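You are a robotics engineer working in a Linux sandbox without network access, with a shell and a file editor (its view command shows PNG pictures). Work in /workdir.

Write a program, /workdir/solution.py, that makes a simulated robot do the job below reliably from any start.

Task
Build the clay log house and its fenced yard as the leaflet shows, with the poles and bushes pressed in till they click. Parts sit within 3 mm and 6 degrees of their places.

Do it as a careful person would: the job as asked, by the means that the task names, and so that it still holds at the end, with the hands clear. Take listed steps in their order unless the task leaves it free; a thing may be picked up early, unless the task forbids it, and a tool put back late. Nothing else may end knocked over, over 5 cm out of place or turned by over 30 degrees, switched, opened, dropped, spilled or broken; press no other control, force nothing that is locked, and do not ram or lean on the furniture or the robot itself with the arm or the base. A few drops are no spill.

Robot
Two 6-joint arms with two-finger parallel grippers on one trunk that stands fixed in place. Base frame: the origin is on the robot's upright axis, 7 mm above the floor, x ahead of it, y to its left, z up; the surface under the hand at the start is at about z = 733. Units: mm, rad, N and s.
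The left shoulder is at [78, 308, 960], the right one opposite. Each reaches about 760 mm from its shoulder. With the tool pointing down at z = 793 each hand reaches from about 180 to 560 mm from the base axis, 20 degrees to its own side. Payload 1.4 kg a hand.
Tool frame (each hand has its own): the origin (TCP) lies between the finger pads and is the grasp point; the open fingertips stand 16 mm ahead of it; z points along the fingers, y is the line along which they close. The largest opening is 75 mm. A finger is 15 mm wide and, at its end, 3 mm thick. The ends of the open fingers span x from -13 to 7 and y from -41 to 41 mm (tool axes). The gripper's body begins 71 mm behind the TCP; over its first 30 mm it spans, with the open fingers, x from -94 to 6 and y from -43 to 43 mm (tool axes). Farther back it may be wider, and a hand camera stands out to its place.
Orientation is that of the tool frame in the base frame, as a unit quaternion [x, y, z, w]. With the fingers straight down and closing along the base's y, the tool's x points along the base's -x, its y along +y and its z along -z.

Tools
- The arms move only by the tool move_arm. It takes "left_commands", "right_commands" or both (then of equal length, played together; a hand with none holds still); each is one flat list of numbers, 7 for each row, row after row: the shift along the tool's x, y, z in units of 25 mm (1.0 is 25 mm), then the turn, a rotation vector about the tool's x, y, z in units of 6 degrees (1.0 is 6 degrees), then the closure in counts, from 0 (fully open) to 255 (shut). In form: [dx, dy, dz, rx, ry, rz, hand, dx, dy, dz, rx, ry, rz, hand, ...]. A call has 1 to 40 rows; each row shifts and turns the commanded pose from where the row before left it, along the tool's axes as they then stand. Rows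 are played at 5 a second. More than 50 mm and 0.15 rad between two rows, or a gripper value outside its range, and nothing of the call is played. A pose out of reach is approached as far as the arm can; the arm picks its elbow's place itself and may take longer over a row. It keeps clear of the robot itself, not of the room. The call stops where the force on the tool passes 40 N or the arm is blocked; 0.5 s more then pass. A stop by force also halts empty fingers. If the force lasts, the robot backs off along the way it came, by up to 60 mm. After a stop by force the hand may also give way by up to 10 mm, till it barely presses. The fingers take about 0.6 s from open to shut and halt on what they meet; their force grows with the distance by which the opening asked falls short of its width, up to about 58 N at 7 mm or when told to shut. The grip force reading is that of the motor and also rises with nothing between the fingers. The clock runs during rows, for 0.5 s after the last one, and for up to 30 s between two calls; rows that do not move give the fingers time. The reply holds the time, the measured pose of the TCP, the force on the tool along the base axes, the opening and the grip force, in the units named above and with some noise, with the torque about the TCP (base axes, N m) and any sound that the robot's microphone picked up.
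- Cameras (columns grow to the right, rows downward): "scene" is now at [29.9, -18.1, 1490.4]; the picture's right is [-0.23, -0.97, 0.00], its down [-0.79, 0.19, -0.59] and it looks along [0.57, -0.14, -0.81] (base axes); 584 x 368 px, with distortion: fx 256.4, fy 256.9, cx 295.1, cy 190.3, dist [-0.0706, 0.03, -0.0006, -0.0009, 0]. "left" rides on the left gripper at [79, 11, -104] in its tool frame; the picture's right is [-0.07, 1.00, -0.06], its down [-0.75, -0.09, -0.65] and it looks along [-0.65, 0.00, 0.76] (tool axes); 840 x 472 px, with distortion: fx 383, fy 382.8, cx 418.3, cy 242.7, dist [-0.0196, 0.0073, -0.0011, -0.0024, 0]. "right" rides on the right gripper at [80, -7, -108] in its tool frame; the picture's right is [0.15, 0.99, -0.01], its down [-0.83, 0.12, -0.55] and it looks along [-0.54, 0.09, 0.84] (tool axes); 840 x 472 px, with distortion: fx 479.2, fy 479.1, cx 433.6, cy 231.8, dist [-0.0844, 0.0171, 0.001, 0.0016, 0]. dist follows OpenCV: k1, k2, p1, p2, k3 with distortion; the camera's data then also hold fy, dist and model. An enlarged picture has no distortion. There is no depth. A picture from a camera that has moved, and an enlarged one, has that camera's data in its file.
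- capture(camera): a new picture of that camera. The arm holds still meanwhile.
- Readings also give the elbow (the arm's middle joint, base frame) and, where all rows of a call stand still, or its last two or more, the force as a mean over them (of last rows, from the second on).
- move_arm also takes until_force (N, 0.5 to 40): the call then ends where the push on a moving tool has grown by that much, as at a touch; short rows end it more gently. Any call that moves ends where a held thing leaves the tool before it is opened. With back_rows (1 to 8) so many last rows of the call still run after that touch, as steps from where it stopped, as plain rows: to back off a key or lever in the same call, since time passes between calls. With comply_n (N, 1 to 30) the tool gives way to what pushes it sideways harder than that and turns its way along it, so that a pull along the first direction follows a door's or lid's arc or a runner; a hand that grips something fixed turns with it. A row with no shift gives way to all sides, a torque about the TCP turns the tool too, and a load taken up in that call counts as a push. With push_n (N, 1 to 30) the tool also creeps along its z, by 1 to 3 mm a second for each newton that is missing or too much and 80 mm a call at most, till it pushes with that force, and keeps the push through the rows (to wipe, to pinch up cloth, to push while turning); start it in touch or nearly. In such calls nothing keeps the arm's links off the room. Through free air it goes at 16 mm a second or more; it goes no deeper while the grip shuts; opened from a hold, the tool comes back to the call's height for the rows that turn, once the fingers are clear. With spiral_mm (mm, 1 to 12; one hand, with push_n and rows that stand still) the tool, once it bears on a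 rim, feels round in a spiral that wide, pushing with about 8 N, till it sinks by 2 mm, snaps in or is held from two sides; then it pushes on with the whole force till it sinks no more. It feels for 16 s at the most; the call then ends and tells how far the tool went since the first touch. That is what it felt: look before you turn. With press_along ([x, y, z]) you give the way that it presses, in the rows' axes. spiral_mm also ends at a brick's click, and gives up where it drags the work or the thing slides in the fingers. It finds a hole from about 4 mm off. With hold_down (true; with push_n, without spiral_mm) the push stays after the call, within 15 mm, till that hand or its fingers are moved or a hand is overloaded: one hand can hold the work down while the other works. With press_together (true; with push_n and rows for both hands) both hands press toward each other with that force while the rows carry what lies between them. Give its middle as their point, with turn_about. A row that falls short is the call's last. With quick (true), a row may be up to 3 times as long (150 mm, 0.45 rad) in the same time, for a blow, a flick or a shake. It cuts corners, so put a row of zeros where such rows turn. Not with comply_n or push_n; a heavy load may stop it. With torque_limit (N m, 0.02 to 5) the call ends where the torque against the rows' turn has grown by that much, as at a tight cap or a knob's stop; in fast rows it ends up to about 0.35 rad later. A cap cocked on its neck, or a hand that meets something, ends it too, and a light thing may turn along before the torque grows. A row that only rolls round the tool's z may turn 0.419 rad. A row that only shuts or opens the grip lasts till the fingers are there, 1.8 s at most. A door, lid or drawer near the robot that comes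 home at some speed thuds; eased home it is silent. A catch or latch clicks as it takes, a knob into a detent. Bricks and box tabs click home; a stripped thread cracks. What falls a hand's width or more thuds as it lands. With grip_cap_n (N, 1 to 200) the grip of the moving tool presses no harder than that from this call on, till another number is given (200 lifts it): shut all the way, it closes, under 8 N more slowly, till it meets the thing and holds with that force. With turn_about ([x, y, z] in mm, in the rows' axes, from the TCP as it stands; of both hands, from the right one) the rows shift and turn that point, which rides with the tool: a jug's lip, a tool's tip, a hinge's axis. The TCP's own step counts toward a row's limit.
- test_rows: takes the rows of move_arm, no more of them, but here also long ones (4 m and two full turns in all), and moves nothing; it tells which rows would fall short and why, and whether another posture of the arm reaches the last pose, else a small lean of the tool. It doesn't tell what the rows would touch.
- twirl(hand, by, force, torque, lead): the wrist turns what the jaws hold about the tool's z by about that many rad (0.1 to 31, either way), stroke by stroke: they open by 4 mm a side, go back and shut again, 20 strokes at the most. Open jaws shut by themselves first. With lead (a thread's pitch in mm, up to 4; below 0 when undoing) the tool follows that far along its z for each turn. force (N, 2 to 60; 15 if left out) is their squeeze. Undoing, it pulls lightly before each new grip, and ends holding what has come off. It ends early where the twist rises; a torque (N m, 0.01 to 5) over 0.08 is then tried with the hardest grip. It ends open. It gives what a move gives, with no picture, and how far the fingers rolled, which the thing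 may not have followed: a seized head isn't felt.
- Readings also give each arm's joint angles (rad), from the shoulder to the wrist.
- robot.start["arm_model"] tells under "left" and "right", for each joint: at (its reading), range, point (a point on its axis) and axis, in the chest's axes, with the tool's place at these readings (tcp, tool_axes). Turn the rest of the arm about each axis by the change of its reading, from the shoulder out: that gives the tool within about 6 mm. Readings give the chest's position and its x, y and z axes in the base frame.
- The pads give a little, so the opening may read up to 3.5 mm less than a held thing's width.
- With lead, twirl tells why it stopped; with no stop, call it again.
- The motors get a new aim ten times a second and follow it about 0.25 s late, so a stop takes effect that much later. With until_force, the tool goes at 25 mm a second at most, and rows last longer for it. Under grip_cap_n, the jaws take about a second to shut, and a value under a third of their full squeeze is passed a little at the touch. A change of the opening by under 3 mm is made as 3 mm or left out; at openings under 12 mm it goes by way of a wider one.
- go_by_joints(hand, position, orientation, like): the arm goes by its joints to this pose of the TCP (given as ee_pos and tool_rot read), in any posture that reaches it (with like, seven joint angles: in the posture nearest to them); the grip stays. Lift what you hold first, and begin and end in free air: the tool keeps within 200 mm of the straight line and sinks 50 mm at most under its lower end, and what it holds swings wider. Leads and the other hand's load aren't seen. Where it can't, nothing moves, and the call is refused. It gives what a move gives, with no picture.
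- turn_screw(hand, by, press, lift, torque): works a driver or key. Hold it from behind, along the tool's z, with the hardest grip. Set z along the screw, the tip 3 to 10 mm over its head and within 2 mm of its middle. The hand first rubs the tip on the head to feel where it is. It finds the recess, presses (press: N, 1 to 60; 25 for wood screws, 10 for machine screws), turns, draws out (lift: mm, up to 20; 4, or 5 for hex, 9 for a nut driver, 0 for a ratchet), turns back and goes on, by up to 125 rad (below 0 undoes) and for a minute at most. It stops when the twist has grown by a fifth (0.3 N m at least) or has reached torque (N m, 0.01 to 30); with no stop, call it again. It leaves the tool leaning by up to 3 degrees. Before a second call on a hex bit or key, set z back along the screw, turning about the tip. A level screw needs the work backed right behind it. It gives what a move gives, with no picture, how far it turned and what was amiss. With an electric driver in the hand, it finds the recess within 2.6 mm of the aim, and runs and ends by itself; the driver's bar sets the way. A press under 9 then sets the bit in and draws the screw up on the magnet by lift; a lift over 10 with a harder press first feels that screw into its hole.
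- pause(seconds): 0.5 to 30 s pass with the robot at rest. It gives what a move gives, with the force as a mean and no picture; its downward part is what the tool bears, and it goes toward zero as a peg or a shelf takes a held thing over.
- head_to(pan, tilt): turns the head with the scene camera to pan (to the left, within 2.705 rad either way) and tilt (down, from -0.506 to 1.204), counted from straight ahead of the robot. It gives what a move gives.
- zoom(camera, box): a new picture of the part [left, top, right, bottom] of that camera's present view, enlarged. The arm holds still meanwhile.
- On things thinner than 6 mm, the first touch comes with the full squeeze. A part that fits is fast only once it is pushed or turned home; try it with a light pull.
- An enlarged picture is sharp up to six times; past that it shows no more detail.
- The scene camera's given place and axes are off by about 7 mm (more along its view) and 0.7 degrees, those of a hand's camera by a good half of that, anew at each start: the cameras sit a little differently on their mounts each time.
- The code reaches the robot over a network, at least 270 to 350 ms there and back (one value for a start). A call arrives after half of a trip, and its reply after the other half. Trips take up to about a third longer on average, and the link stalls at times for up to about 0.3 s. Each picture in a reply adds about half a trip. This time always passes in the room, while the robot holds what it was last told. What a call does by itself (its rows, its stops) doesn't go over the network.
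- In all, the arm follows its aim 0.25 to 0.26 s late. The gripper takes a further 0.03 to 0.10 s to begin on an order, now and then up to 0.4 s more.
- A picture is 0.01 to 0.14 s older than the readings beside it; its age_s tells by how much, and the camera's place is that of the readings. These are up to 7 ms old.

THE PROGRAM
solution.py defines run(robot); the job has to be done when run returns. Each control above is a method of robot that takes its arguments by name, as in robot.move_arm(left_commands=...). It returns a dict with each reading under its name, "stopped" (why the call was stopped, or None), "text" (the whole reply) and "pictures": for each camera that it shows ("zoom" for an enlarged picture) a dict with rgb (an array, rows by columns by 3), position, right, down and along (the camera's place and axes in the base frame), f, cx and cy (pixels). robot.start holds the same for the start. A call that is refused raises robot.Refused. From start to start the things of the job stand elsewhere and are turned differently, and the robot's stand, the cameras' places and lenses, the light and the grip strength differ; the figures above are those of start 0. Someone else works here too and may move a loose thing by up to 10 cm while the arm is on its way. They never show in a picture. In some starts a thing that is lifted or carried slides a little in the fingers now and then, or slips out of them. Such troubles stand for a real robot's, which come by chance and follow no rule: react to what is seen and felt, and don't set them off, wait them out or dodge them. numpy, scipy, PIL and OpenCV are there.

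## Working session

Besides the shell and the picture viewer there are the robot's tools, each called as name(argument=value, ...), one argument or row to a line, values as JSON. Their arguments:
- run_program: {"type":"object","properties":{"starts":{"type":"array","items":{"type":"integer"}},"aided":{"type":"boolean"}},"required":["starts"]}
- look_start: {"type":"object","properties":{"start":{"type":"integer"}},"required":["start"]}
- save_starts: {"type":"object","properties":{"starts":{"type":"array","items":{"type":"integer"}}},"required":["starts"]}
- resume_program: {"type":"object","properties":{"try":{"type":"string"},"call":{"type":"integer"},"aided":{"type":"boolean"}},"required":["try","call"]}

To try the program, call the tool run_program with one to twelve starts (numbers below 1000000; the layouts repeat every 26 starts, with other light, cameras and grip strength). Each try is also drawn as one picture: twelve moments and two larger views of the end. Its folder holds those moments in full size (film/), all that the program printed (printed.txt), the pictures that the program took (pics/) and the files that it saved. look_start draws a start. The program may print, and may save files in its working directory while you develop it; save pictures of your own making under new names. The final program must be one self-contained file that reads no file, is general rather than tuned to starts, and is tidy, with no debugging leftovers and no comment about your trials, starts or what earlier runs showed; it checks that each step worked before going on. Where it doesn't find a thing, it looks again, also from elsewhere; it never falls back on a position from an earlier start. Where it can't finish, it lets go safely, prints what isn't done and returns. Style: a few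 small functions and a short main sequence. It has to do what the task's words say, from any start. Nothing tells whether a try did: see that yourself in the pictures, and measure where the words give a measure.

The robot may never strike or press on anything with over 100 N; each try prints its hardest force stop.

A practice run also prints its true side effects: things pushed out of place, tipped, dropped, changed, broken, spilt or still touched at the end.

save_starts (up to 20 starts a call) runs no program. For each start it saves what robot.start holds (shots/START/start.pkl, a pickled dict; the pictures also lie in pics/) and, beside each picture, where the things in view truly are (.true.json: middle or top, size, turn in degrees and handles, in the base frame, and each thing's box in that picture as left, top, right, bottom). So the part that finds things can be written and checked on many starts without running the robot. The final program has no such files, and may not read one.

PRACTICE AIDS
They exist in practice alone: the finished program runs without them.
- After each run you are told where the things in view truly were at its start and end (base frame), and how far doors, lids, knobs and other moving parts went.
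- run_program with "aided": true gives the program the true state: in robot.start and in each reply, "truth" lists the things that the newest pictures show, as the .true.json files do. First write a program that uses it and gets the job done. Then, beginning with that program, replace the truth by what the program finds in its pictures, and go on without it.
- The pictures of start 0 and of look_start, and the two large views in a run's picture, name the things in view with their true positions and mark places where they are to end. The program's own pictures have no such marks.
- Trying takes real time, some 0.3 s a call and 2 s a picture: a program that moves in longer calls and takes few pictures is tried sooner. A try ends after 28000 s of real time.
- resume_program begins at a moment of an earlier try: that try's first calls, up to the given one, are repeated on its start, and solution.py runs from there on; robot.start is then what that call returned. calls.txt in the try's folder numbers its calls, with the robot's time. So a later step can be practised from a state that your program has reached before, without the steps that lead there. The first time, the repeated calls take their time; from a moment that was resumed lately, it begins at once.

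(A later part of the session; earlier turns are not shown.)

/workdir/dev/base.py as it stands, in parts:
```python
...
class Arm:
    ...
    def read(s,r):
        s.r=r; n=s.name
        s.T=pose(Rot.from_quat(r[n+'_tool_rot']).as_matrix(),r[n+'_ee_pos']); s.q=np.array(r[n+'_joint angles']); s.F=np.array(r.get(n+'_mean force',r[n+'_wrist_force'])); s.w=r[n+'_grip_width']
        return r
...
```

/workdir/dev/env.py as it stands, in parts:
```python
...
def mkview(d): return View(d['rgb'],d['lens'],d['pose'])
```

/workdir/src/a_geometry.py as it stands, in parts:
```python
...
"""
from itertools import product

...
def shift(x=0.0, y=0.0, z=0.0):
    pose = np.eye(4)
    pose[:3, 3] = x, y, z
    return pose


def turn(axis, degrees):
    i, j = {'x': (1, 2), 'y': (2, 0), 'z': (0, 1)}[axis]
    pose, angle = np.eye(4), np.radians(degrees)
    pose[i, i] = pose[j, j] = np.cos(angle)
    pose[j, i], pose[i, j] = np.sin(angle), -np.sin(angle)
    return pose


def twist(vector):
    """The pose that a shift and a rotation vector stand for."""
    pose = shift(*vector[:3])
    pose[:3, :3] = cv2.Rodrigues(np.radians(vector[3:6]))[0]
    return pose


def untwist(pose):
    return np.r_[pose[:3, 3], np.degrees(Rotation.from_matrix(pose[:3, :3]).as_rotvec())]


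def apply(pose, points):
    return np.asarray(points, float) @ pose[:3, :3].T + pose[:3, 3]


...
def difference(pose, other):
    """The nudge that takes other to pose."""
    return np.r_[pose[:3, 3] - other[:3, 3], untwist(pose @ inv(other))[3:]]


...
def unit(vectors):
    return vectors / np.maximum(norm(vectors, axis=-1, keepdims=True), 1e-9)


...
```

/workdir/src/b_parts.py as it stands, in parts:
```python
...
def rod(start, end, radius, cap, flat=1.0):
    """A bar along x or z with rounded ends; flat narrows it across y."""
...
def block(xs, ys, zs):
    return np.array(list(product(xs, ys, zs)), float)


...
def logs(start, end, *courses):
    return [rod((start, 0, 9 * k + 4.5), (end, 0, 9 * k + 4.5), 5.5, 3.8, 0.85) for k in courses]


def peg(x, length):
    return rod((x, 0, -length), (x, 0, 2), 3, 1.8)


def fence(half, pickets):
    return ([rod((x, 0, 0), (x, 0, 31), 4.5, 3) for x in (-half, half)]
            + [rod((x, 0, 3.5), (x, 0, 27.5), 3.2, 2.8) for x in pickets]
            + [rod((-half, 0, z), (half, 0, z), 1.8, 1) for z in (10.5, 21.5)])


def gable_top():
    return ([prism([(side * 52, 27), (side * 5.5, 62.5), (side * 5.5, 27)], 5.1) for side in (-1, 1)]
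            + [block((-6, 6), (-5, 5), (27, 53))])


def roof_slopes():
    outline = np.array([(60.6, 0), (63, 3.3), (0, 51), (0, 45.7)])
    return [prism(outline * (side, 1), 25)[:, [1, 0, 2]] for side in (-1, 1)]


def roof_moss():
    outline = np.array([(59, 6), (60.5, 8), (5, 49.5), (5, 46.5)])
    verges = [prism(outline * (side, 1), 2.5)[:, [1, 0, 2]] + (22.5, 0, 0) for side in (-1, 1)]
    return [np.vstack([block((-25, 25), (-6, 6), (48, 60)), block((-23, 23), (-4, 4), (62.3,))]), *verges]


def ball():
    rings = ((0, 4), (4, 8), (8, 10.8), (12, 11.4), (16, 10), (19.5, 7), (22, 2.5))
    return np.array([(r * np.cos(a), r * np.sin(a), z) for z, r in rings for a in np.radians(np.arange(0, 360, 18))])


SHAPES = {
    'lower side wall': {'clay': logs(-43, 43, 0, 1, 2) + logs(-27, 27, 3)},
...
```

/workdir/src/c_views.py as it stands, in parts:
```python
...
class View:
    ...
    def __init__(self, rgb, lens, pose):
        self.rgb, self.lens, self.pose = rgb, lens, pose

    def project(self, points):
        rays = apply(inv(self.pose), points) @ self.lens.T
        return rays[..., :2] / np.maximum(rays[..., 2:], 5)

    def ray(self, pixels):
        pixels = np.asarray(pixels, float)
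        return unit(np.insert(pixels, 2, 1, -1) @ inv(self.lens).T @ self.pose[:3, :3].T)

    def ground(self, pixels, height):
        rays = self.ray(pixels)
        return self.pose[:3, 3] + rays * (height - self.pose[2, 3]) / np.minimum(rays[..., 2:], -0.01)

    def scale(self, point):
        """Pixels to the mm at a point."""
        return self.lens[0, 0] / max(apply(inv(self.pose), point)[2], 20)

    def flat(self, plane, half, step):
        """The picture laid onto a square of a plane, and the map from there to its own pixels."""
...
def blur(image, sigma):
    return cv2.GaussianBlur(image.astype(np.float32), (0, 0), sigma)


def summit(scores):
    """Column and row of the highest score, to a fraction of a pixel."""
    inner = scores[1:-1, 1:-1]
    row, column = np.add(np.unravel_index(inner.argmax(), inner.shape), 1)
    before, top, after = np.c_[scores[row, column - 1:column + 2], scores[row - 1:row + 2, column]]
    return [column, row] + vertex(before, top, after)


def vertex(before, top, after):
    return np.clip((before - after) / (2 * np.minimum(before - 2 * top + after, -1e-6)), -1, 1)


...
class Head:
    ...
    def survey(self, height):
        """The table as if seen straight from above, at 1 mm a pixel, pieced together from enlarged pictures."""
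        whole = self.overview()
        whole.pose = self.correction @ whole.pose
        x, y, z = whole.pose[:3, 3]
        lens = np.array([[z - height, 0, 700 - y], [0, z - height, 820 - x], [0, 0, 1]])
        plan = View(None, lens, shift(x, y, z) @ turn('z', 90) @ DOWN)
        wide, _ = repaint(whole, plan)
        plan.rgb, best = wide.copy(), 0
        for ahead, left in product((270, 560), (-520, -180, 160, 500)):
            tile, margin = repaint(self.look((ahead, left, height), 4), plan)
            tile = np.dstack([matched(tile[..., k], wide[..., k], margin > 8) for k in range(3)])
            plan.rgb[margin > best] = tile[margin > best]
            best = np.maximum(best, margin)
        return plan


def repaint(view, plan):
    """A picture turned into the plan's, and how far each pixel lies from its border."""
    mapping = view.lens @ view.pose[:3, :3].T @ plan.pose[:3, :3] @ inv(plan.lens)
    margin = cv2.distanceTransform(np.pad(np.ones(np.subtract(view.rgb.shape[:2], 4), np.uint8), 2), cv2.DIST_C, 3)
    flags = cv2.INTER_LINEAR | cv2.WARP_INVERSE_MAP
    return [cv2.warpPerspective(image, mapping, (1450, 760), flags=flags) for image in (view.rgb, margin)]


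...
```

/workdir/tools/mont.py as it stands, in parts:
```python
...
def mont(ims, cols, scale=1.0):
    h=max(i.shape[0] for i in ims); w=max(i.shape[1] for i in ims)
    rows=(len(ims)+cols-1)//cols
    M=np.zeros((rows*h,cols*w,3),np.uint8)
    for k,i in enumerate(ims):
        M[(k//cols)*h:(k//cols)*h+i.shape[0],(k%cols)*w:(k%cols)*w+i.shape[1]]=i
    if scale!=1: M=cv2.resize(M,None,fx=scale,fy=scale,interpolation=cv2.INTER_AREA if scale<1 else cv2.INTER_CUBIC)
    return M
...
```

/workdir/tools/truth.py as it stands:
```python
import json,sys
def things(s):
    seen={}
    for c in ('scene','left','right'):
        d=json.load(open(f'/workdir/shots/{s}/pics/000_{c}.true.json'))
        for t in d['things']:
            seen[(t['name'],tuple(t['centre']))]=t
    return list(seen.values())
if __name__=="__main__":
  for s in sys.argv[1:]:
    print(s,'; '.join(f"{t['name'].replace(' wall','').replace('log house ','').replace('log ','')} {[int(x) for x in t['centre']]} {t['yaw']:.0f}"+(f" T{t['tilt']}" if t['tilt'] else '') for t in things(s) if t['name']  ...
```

View /workdir/v/a.png

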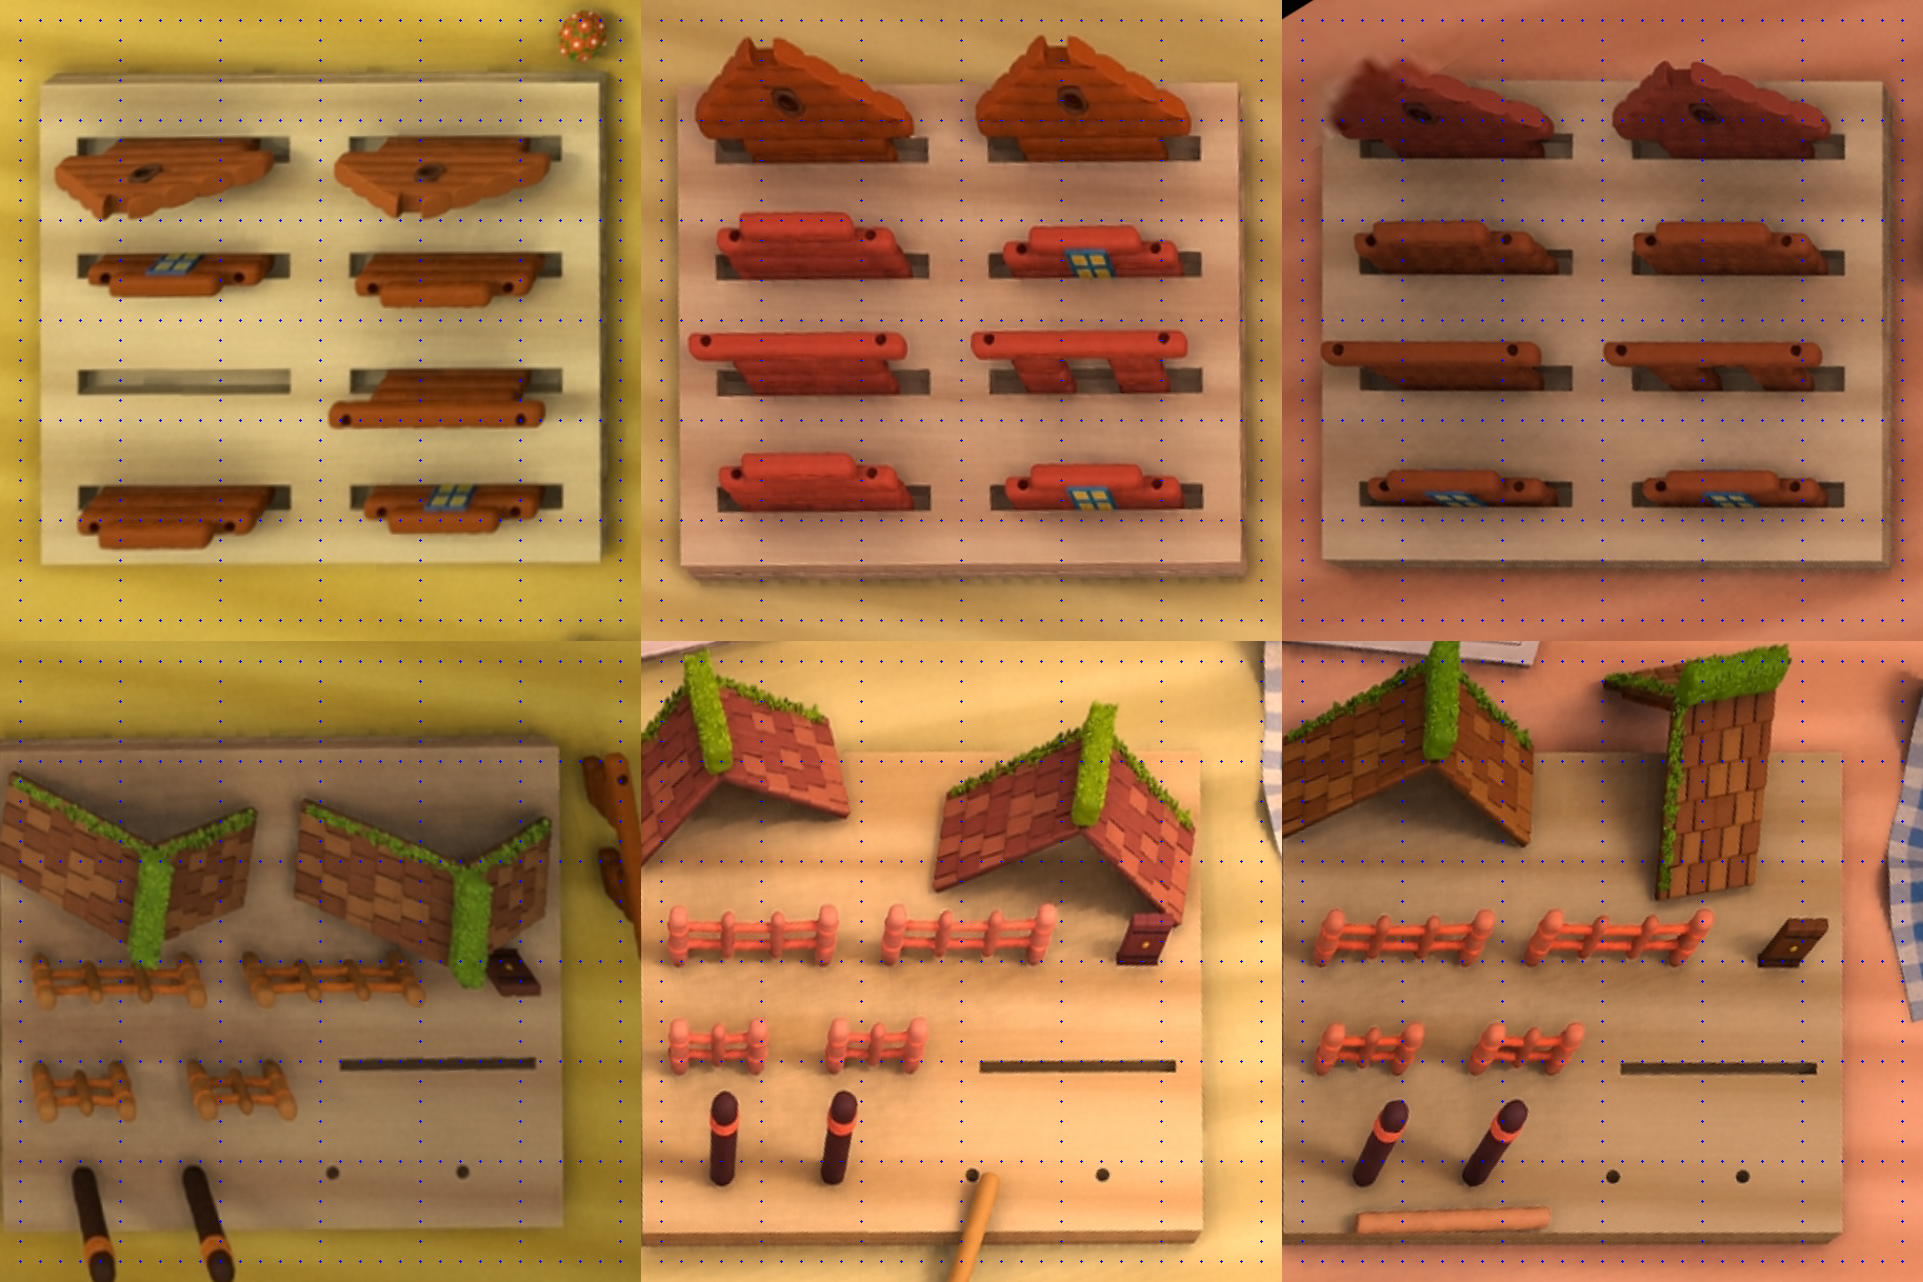

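```bash
cd /workdir && python3 - <<'EOF'
s=open('src/b_parts.py').read()
a=s.index('SHAPES = {')
s=s[:a]+'''def patch(x, y, half_x, half_y):
    return block((x - half_x, x + half_x), (y - half_y, y + half_y), (RACK_TOP,))


RACK_TOP = 14
SLOTS = list(product((-68, 68), (-87, -29, 29, 87)))
WALLS = ('lower side wall', 'window wall', 'plain end wall', 'doorway wall', 'gable')
SHAPES = {  # pieces by their stuff; later ones show in front of earlier ones
    'lower side wall': {'clay': logs(-43, 43, 0, 1, 2) + logs(-27, 27, 3)},
    'window wall': {'clay': logs(-43, 43, 0, 1) + logs(-27, 27, 2)},
    'plain end wall': {'clay': logs(-36, 36, 0, 1, 2) + logs(-52, 52, 3)},
    'doorway wall': {'clay': logs(-36, -11, 0, 1, 2) + logs(11, 36, 0, 1, 2) + logs(-52, 52, 3)},
    'gable': {'clay': logs(-36, 36, 0, 1) + logs(-52, 52, 2) + gable_top()},
    'door': {'dark': [block((-10, 10), (-3, 3), (-8, 26))]},
    'short fence': {'wood': [peg(-19, 8), peg(19, 8)], 'fence': fence(19, [0])},
    'long fence': {'wood': [peg(-36, 8), peg(36, 8)], 'fence': fence(36, [-12, 12])},
    'pole': {'wood': [peg(0, 7)], 'dark': [rod((0, 0, 0), (0, 0, 42), 6, 2.5), rod((0, 0, 40), (0, 0, 60), 6, 4)],
             'fence': [rod((0, 0, 41.5), (0, 0, 48.5), 6.7, 1)]},
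    'bush': {'wood': [peg(0, 7)], 'roses': [ball()]},
    'beam': {'wood': [rod((-47.5, 0, 5), (47.5, 0, 5), 5, 1)]},
    'roof half': {'tile': roof_slopes(), 'moss': roof_moss()},
    'wall rack': {'wood': [patch(0, 0, 140, 120)], 'dark': [patch(x, y, 53, 6.2) for x, y in SLOTS]},
    'yard rack': {'wood': [patch(0, 0, 140, 120)],
                  'dark': [patch(78.5, -37.5, 49, 3), patch(25.5, -91.5, 3, 3), patch(90.5, -91.5, 3, 3)]},
}
SEATS = {  # where parts stand in the racks
    'wall rack': [(WALLS, shift(x, y, 5)) for x, y in SLOTS],
    'yard rack': [((kind,), shift(x, y, RACK_TOP)) for kind, xs, y in (
        ('long fence', (-85, 20), 15.5), ('door', (108,), 15.5), ('short fence', (-102, -24.5), -39),
        ('pole', (-99, -44), -91.5)) for x in xs],
}

'''
open('src/b_parts.py','w').write(s)
s=open('src/c_views.py').read()
s=s.replace('''        self.rgb, self.lens, self.pose = rgb, lens, pose
''','''        self.rgb, self.lens, self.pose = rgb, lens, pose
        self.cover = None

    @cached_property
    def colours(self):
        """Redness, blueness and, with less weight, brightness; shade changes them little."""
        return np.log(blur(self.rgb, 0.6) + 12) @ np.float32([[1, -1, 0], [0, -0.7, 0.7], [0.15, 0.2, 0.05]]).T

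    def mask(self, pieces):
        image = np.zeros(self.rgb.shape[:2], np.uint8)
        for piece in pieces:
            if apply(inv(self.pose), piece)[:, 2].min() > 5:
                cv2.fillConvexPoly(image, cv2.convexHull(self.project(piece).round().astype(np.int32)), 1)
        return image

    def hide(self, pieces):
        """Marks what other things take up of the picture."""
        self.cover = cv2.dilate(self.mask(pieces), np.ones((5, 5)))
''')
s=s.replace('''def summit(''','''def sample(image, pixels, outside=0):
    pixels = np.asarray(pixels, np.float32)
    values = cv2.remap(image, pixels.reshape(len(pixels), -1, 2), None, cv2.INTER_LINEAR, borderValue=outside)
    return values.reshape(pixels.shape[:-1] + image.shape[2:])


def summit(''')
s=s.replace("[[z - height, 0, 700 - y], [0, z - height, 820 - x], [0, 0, 1]]","[[z - height, 0, 800 - y], [0, z - height, 880 - x], [0, 0, 1]]").replace("(1450, 760)","(1520, 730)")
s=s.replace("product((270, 560), (-520, -180, 160, 500))","product((270, 500, 720), (-520, -160, 200, 560))")
open('src/c_views.py','w').write(s)
s=open('src/a_geometry.py').read()
s=s.replace("from itertools import product","from functools import cached_property\nfrom itertools import product")
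open('src/a_geometry.py','w').write(s)
EOF
cat > src/d_outlines.py <<'EOF'

# ---------------------------------------------------------------- finding shapes by their outlines

def pieces_of(kind, pose):
    return [apply(pose, piece) for pieces in SHAPES[kind].values() for piece in pieces]


def outline(view, kind, pose, spacing):
    """Points along a shape's outline in a picture, with their outward directions there and their stuff."""
    stuffs = np.array([k for k, pieces in enumerate(SHAPES[kind].values()) for _ in pieces])
    scale, points, normals, owners, hulls = view.scale(pose[:3, 3]), [], [], [], []
    for owner, corners in enumerate(pieces_of(kind, pose)):
        pixels = view.project(corners)
        order = cv2.convexHull(pixels.astype(np.float32), returnPoints=False).ravel()
        sides = pixels[np.roll(order, -1)] - pixels[order]
        run = np.cumsum([0, *norm(sides, axis=1)])
        share, side = np.modf(np.interp(np.arange(1e-3, run[-1], spacing * scale), run, range(len(run))))
        side, outward = side.astype(int), unit(sides[:, ::-1] * (1, -1))
        start, end = corners[order[side]], corners[np.roll(order, -1)[side]]
        points.append(start + share[:, None] * (end - start))
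        normals.append(outward[side])
        owners += [owner] * len(side)
        hulls.append((outward, (outward * pixels[order]).sum(1)))
    points, normals, owners = np.vstack(points), np.vstack(normals), np.array(owners)
    beside, free = view.project(points) + 0.8 * scale * normals, np.ones(len(points), bool)
    for owner, (outward, levels) in enumerate(hulls):
        free &= ((beside @ outward.T - levels).max(1) > 0.1 * scale) | (stuffs[owners] > stuffs[owner])
    return points[free], normals[free], stuffs[owners[free]]


def edge_field(view, shrink, pixel):
    """The direction of the edge at each pixel of the shrunken picture, as a vector at the doubled angle."""
    colours = blur(cv2.resize(view.colours, None, fx=shrink, fy=shrink, interpolation=cv2.INTER_AREA), 0.6)
    down, right = np.gradient(colours, pixel, axis=(0, 1))
    field = np.dstack([(right ** 2 - down ** 2).sum(2), 2 * (right * down).sum(2)])
    field /= (right ** 2 + down ** 2).sum(2, keepdims=True) + 0.018 ** 2
    field[cv2.resize(view.cover, field.shape[1::-1]) > 0] = 0
    return field.astype(np.float32)


def search(view, kind, poses, reach, pixel=1.5):
    """Slides the outline from each pose by up to so many mm; gives the best scores with their poses, best first."""
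    shrink = 1 / pixel / view.scale(poses[0][:3, 3])
    field, steps, found = edge_field(view, shrink, pixel), int(reach / pixel) + 1, []
    for pose in poses:
        points, normals, _ = outline(view, kind, pose, pixel)
        pixels = (view.project(points) * shrink + (shrink - 1) / 2).round().astype(int)
        low, size = pixels.min(0), np.ptp(pixels, axis=0) + 1
        template = np.zeros((size[1], size[0], 2), np.float32)
        np.add.at(template, tuple((pixels - low).T[::-1]), np.c_[normals ** 2 @ (1, -1), 2 * normals.prod(1)])
        start = np.clip(low - steps, -size // 2, field.shape[1::-1])
        span = np.maximum(np.minimum(low + steps, field.shape[1::-1] - size // 2) - start, 2) + size
        window = cv2.warpAffine(field, np.c_[np.eye(2), -start], span.tolist(), flags=cv2.INTER_NEAREST)
        scores = cv2.matchTemplate(window, template, cv2.TM_CCORR) / len(points)
        middle = points.mean(0)
        moved = view.ground(view.project(middle) + (start + summit(scores) - low) / shrink, middle[2])
        found.append((scores.max(), shift(*moved - middle) @ pose))
    return sorted(found, key=lambda entry: -entry[0])


def edges_near(view, kind, pose, floor, reach):
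    """For each point of the visible outline, how far outside it the shape's colour ends, and how clearly."""
    scale = view.scale(pose[:3, 3])
    points, normals, stuffs = outline(view, kind, pose, 1.2)
    pixels = view.project(points)
    free = (points[:, 2] > floor) & (sample(view.cover, pixels + normals * scale, 1) == 0)
    points, normals, stuffs, pixels = points[free], normals[free], stuffs[free], pixels[free]
    if len(points) == 0:
        return points, normals, np.zeros(0), np.zeros(0)
    step = max(0.2, 0.5 / scale)
    count = int(reach / step) + 5
    offsets = step * np.arange(-count, count + 1)
    profiles = sample(view.colours, pixels[:, None] + scale * offsets[:, None] * normals[:, None])
    unlike = np.zeros(profiles.shape[:2])
    for stuff in set(stuffs):
        own = profiles[stuffs == stuff]
        inner = own[:, abs(offsets + 1.5).argmin()]
        tones = np.array_split(inner[inner[:, 0].argsort()], 3 if list(SHAPES[kind])[stuff] == 'roses' else 1)
        unlike[stuffs == stuff] = np.min([norm(own - np.median(tone, 0), axis=2) for tone in tones if len(tone)], 0)
    rise = unlike[:, 5:-1] - unlike[:, 1:-5]
    before, top, after = rise[:, :-2], rise[:, 1:-1].clip(0), rise[:, 2:]
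    clear = (top >= np.maximum(before, after)) * top / (top + 0.08) / (1 + (unlike[:, :-8] / 0.4) ** 2)
    best = np.arange(len(points)), (clear / (1 + (offsets[4:-4] / reach) ** 2)).argmax(1)
    return points, normals, offsets[4:-4][best[1]] + step * vertex(before[best], top[best], after[best]), clear[best]


def fit(views, kind, guess, spread, floor=0, reaches=(4, 3, 2, 1.5)):
    """The pose that best suits the pictures and a guess with this spread, and how much of the outline shows."""
    pose, firmness = guess, np.diag(1.0 / np.square(spread))
    for reach in reaches:
        slopes, offsets, clear = [], [], []
        for view in views:
            points, normals, gaps, strengths = edges_near(view, kind, pose, floor, reach)
            own = apply(inv(pose), points)
            moves = [view.project(apply(pose @ twist(0.01 * axis), own)) - view.project(points) for axis in np.eye(6)]
            slopes.append((moves * normals).sum(2).T / 0.01 / view.scale(pose[:3, 3]))
            offsets.append(gaps)
            clear.append(strengths)
        slopes, offsets, clear = np.vstack(slopes), np.concatenate(offsets), np.concatenate(clear)
        change, pull = np.zeros(6), firmness @ untwist(inv(pose) @ guess)
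        for slack in reach * np.array([1, 0.5, 0.35, 0.35]):
            weighted = slopes.T * clear / (1 + ((offsets - slopes @ change) / slack) ** 2) ** 2 * 2
            change = np.linalg.solve(weighted @ slopes + firmness, weighted @ offsets + pull)
        pose = pose @ twist(change)
    return (clear * (abs(offsets - slopes @ change) < 1)).sum() / (len(clear) + 10), pose

EOF
cat >> dev/env.py <<'EOF'
def draw(im,view,kind,pose,col=(255,255,0),s=1):
    pts=view.project(outline(view,kind,pose,1.5/view.scale(pose[:3,3])/s*2)[0])
    for p in ((pts+.5)*s-.5).round().astype(int):
        if 0<=p[1]<im.shape[0] and 0<=p[0]<im.shape[1]: im[p[1],p[0]]=col
EOF
cat > dev/t7.py <<'EOF'
exec(open('/workdir/dev/env.py').read())
D=pickle.load(open('dev/surv.pkl','rb')); ims=[]
for s in D:
    v=mkview(D[s][0]['plan']); L=D[s][0]['lawn']; z=L[2,3]-18; im=bgr(v.rgb); known=[apply(L,block((-97,97),(-102,102),(-18,0)))]; print('--',s)
    for rack,top in (('wall rack',180),('yard rack',360)):
        v.hide(known); t=time.time(); f=search(v,rack,[shift(480,0,z)@turn('z',a) for a in range(0,top,2)],700,3)
        R=f[0][1]; other=[x[0] for x in f if norm(difference(x[1],R))>30][0]
        sc,R=search(v,rack,[R@turn('z',a) for a in np.arange(-2,2.1,.5)],6)[0]; print(rack,np.array([f[0][0],other,sc,time.time()-t]),end=' '); draw(im,v,rack,R); t=time.time()
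        for kinds,seat in SEATS[rack]:
            r=sorted([(*fit([v],k,R@seat,(4,1,.5,3,.5,1) if k in WALLS else (1,1,.5,1,1,1),z+15),k) for k in kinds],key=lambda x:-x[0])
            print(r[0][2][:3],*[int(100*x[0]) for x in r[:2]],end='|'); draw(im,v,r[0][2],r[0][1])
        known+=pieces_of(rack,R); print(round(time.time()-t,1))
    ims.append(im[:560])
cv2.imwrite('v/a.png',mont(ims[:3],1))
EOF
python3 dev/t7.py
```

```text
-- 0
wall rack [0.58 0.2  0.75 1.33] low 69 41|doo 12 10|win 70 7|gab 64 27|win 70 12|pla 73 62|low 70 36|gab 63 30|0.3
yard rack [0.68 0.55 0.84 2.13] lon 61|lon 54|doo 51|sho 52|sho 50|pol 49|pol 51|0.1
-- 2
wall rack [0.47 0.24 0.68 1.18] gab 62 29|win 73 9|doo 76 75|win 73 10|gab 60 29|low 72 37|pla 73 62|low 71 28|0.3
yard rack [0.43 0.36 0.62 2.16] lon 49|lon 46|doo 50|sho 45|sho 45|pol 57|pol 58|0.1
-- 3
wall rack [0.46 0.3  0.7  1.22] low 20 19|win 72 10|pla 75 75|win 71 9|gab 60 17|low 72 44|pla 75 62|low 70 40|0.3
yard rack [0.57 0.52 0.71 2.17] lon 47|lon 56|doo 60|sho 49|sho 47|pol 58|pol 59|0.1
-- 8
wall rack [0.48 0.23 0.6  1.24] gab 59 24|win 67 8|pla 69 59|low 67 22|gab 45 21|low 65 29|pla 67 66|win 65 10|0.3
yard rack [0.44 0.37 0.66 2.13] lon 56|lon 52|doo 61|sho 51|sho 49|pol 58|pol 60|0.1
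-- 11
wall rack [0.5  0.3  0.72 1.2 ] gab 61 37|win 73 9|pla 44 37|low 73 35|gab 60 34|win 73 9|doo 76 76|low 72 39|0.3
yard rack [0.55 0.49 0.73 2.09] lon 53|lon 59|doo 61|sho 41|sho 43|pol 54|pol 56|0.1
-- 13
wall rack [0.56 0.27 0.67 1.27] gab 60 18|low 72 28|pla 74 74|win 72 16|gab 47 19|low 70 25|pla 73 65|win 71 11|0.3
yard rack [0.53 0.46 0.68 2.26] lon 53|lon 58|doo 63|sho 44|sho 48|pol 58|pol 57|0.1
-- 4
wall rack [0.57 0.18 0.75 1.26] low 68 39|doo 17 13|win 69 16|gab 60 28|win 68 27|pla 69 57|low 68 37|gab 57 24|0.3
yard rack [0.44 0.35 0.65 2.14] lon 61|lon 51|doo 62|sho 55|sho 53|pol 58|pol 60|0.1
-- 10
wall rack [0.48 0.18 0.63 1.18] win 17 13|pla 52 50|win 70 12|gab 60 22|low 69 38|pla 72 59|doo 15 11|gab 60 23|0.3
yard rack [0.42 0.32 0.63 2.07] lon 59|lon 49|doo 60|sho 50|sho 51|pol 54|pol 57|0.1
```

```bash
cd /workdir && cat > dev/t7.py <<'EOF'
exec(open('/workdir/dev/env.py').read())
D=pickle.load(open('dev/surv.pkl','rb')); ims=[]
def tone(v,k,T):
    out=[]; cov=v.cover.copy()
    for st,ps in reversed(SHAPES[k].items()):
        m=v.mask([apply(T,p) for p in ps]); c=v.colours[cv2.erode(m,np.ones((3,3)))>cov]; cov|=m
        if len(c)>30: med=np.median(c,0); out.append((st,np.r_[med,(norm(c-med,axis=1)<.25).mean()]))
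    return out
ST={}
for s in D:
    v=mkview(D[s][0]['plan']); L=D[s][0]['lawn']; z=L[2,3]-18; im=bgr(v.rgb); known=[apply(L,block((-97,97),(-102,102),(-18,0)))]; print('--',s)
    lawnc=np.median(v.colours[v.mask(known)>0],0); ST.setdefault('lawn',[]).append(np.r_[lawnc,0])
    for rack,top in (('wall rack',180),('yard rack',360)):
        v.hide(known+(pieces_of('wall rack',R) if top>180 else [])); R=search(v,rack,[shift(480,0,z)@turn('z',a) for a in range(0,top,2)],700,3)[0][1]
        sc,R=search(v,rack,[R@turn('z',a) for a in np.arange(-2,2.1,.5)],6)[0]
        for kinds,seat in SEATS[rack]:
            r=max([(*fit([v],k,search(v,k,[R@seat],16)[0][1] if k in WALLS else R@seat,(4,1,.5,3,.5,1) if k in WALLS else (1,1,.5,1,1,1),z+15),k) for k in kinds],key=lambda x:x[0])
            if r[0]>.35:
                for st,c in tone(v,r[2],r[1]): ST.setdefault(r[2][:4]+st,[]).append(c-np.r_[lawnc,0])
                known+=pieces_of(r[2],r[1]); draw(im,v,r[2],r[1])
    for k,h,yaws,n in (('roof half',10,range(0,360,6),2),('beam',7,range(0,180,3),1),('bush',0,[0],2)):
        t=time.time(); v.hide(known); C=[]
        for x,y in product(range(260,760,160),range(-560,700,160)):
            C+=search(v,k,[shift(x,y,z+h)@turn('z',a) for a in yaws],85,2)[:2]
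        C=sorted(C,key=lambda c:-c[0]); U=[]
        for c in C:
            if all(norm(difference(c[1],u[1]))>20 for u in U): U.append(c)
        F=sorted([(*fit([v],k,c[1],(5,5,6,4,4,5)),c[0]) for c in U[:12]],key=lambda c:-c[0])
        print(k,round(time.time()-t,1),[(int(f[0]*100),int(f[2]*100),*f[1][:2,3].astype(int).tolist()) for f in F[:5]])
        for f in F[:n]:
            for st,c in tone(v,k,f[1]): ST.setdefault(k[:4]+st,[]).append(c-np.r_[lawnc,0])
            known+=pieces_of(k,f[1]); draw(im,v,k,f[1])
    ims.append(im[:640,:1300])
for k,c in ST.items(): print(k,np.min(c,0),np.median(c,0),np.max(c,0))
cv2.imwrite('v/a.png',mont(ims[:4],2,.75))
EOF
python3 dev/t7.py
```

```text
-- 0
roof half 6.3 [(53, 71, 457, 114), (49, 65, 474, 259), (36, 44, 710, -248), (35, 34, 548, 71), (33, 42, 699, -297)]
beam 4.5 [(58, 80, 491, 368), (58, 71, 655, -206), (50, 61, 533, -577), (48, 58, 664, -168), (44, 67, 411, -631)]
bush 0.8 [(50, 61, 253, -220), (41, 36, 499, 364), (35, 37, 448, 357), (29, 44, 711, -102), (29, 32, 396, -395)]
-- 2
roof half 6.8 [(51, 55, 614, -203), (50, 76, 534, -359), (38, 36, 486, -98), (37, 32, 468, -144), (34, 42, 765, -222)]
beam 4.5 [(59, 69, 694, -212), (57, 79, 348, -248), (51, 58, 581, -483), (49, 55, 698, -168), (44, 65, 470, -546)]
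bush 0.8 [(42, 62, 340, -119), (40, 61, 265, -214), (28, 49, 788, -14), (27, 29, 781, -622), (26, 41, 454, -587)]
-- 3
roof half 6.7 [(52, 74, 640, -108), (48, 36, 572, 342), (42, 71, 668, -262), (42, 40, 776, -23), (41, 37, 464, 283)]
beam 4.4 [(65, 88, 513, -263), (59, 71, 705, -46), (49, 58, 678, -345), (47, 58, 703, -1), (43, 64, 576, -429)]
bush 0.8 [(48, 62, 338, -164), (27, 45, 655, -449), (27, 45, 751, 92), (26, 32, 752, -51), (25, 44, 627, -543)]
-- 8
roof half 6.4 [(50, 73, 539, -401), (48, 53, 605, -256), (39, 36, 776, -258), (38, 31, 458, -204), (26, 28, 247, 369)]
beam 4.6 [(70, 91, 382, -403), (59, 68, 707, -238), (49, 56, 565, -516), (42, 50, 548, -509), (42, 63, 441, -562)]
bush 0.8 [(44, 61, 335, -202), (40, 63, 238, -283), (26, 36, 760, -146), (21, 40, 495, -636), (21, 28, 176, -499)]
-- 11
roof half 6.3 [(54, 67, 579, 12), (48, 61, 624, -128), (38, 37, 428, 28), (37, 36, 399, 379), (35, 36, 635, 484)]
beam 4.5 [(66, 86, 454, -133), (61, 68, 649, 117), (51, 61, 641, 158), (51, 58, 679, -225), (47, 56, 464, -151)]
bush 0.8 [(45, 62, 302, -68), (36, 45, 735, 133), (32, 44, 662, 235), (31, 42, 596, -323), (31, 60, 358, -24)]
-- 13
roof half 5.9 [(51, 77, 542, -354), (40, 72, 512, -481), (36, 37, 689, -348), (34, 35, 752, -499), (30, 34, 275, 442)]
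beam 4.4 [(60, 80, 331, -326), (50, 59, 493, -606), (46, 65, 657, -435), (46, 62, 333, -308), (40, 50, 722, -87)]
bush 0.8 [(57, 73, 252, -361), (57, 72, 273, -250), (30, 40, 747, -223), (29, 40, 666, -423), (28, 32, 789, -498)]
-- 4
roof half 6.0 [(49, 81, 400, 383), (46, 78, 408, 519), (39, 40, 473, -7), (38, 39, 526, -8), (36, 37, 559, 41)]
beam 4.3 [(67, 88, 285, -58), (58, 67, 683, -15), (54, 62, 683, 9), (48, 74, 371, 420), (45, 55, 639, -323)]
bush 0.8 [(60, 80, 346, -184), (48, 80, 386, -41), (28, 32, 717, -26), (25, 37, 363, 385), (24, 42, 578, -517)]
-- 10
roof half 6.4 [(54, 73, 435, 178), (41, 54, 630, -384), (29, 37, 725, -107), (25, 36, 769, 580), (25, 33, 728, 180)]
beam 4.4 [(66, 89, 600, 351), (55, 64, 668, -172), (41, 63, 528, -585), (39, 48, 693, 617), (39, 64, 726, -200)]
bush 0.7 [(46, 72, 354, -381), (44, 72, 339, -313), (29, 46, 741, 28), (29, 43, 389, 316), (29, 44, 629, -353)]
lawn [-0.15 -1.57  1.81  0.  ] [-0.1  -1.11  1.85  0.  ] [-0.01 -0.85  1.91  0.  ]
windclay [ 0.73  0.2  -0.18  0.67] [ 0.85  0.86 -0.1   0.74] [ 1.06  1.23 -0.    0.99]
plaiclay [ 0.24  0.21 -0.2   0.64] [ 0.8   0.67 -0.12  0.91] [1.05 1.31 0.25 0.97]
gablclay [ 0.71  0.29 -0.25  0.87] [ 0.88  0.69 -0.17  0.92] [ 0.94  1.23 -0.07  0.94]
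longfence [ 0.61  0.33 -0.13  0.94] [ 0.75  0.73 -0.01  0.99] [0.91 1.12 0.07 1.  ]
longwood [ 0.31  0.6  -0.15  0.97] [0.38 0.86 0.07 1.  ] [0.44 1.34 0.14 1.  ]
doordark [ 0.56  0.62 -0.31  0.73] [ 0.61  0.84 -0.21  0.79] [ 0.82  1.31 -0.18  0.82]
shorfence [ 0.6   0.34 -0.1   0.92] [ 0.73  0.74 -0.02  1.  ] [0.88 1.14 0.06 1.  ]
shorwood [ 0.3   0.62 -0.08  0.98] [0.37 0.69 0.05 1.  ] [0.44 1.34 0.14 1.  ]
polefence [ 0.69  0.29 -0.25  0.32] [ 0.83  0.89 -0.17  0.67] [ 0.91  1.24 -0.03  0.8 ]
poledark [ 0.51  0.61 -0.43  0.94] [ 0.64  0.99 -0.31  0.99] [ 0.74  1.43 -0.28  1.  ]
roofmoss [-0.07 -0.09 -0.1   0.36] [ 0.03  0.17 -0.04  0.73] [0.36 0.76 0.14 1.  ]
rooftile [ 0.37  0.52 -0.15  0.92] [ 0.69  0.85 -0.07  0.96] [0.87 1.37 0.13 0.99]
beamwood [ 0.31  0.11 -0.17  0.97] [0.55 0.7  0.11 1.  ] [0.77 1.25 0.25 1.  ]
bushroses [ 0.16  0.08 -0.36  0.2 ] [0.73 0.32 0.   0.35] [0.88 1.43 0.13 1.  ]
doorclay [ 0.94  1.02 -0.13  0.95] [ 0.99  1.1  -0.12  0.95] [ 1.04  1.18 -0.11  0.95]
loweclay [ 0.74  0.37 -0.24  0.91] [ 0.8   0.67 -0.15  0.95] [ 0.94  1.18 -0.11  0.96]
```

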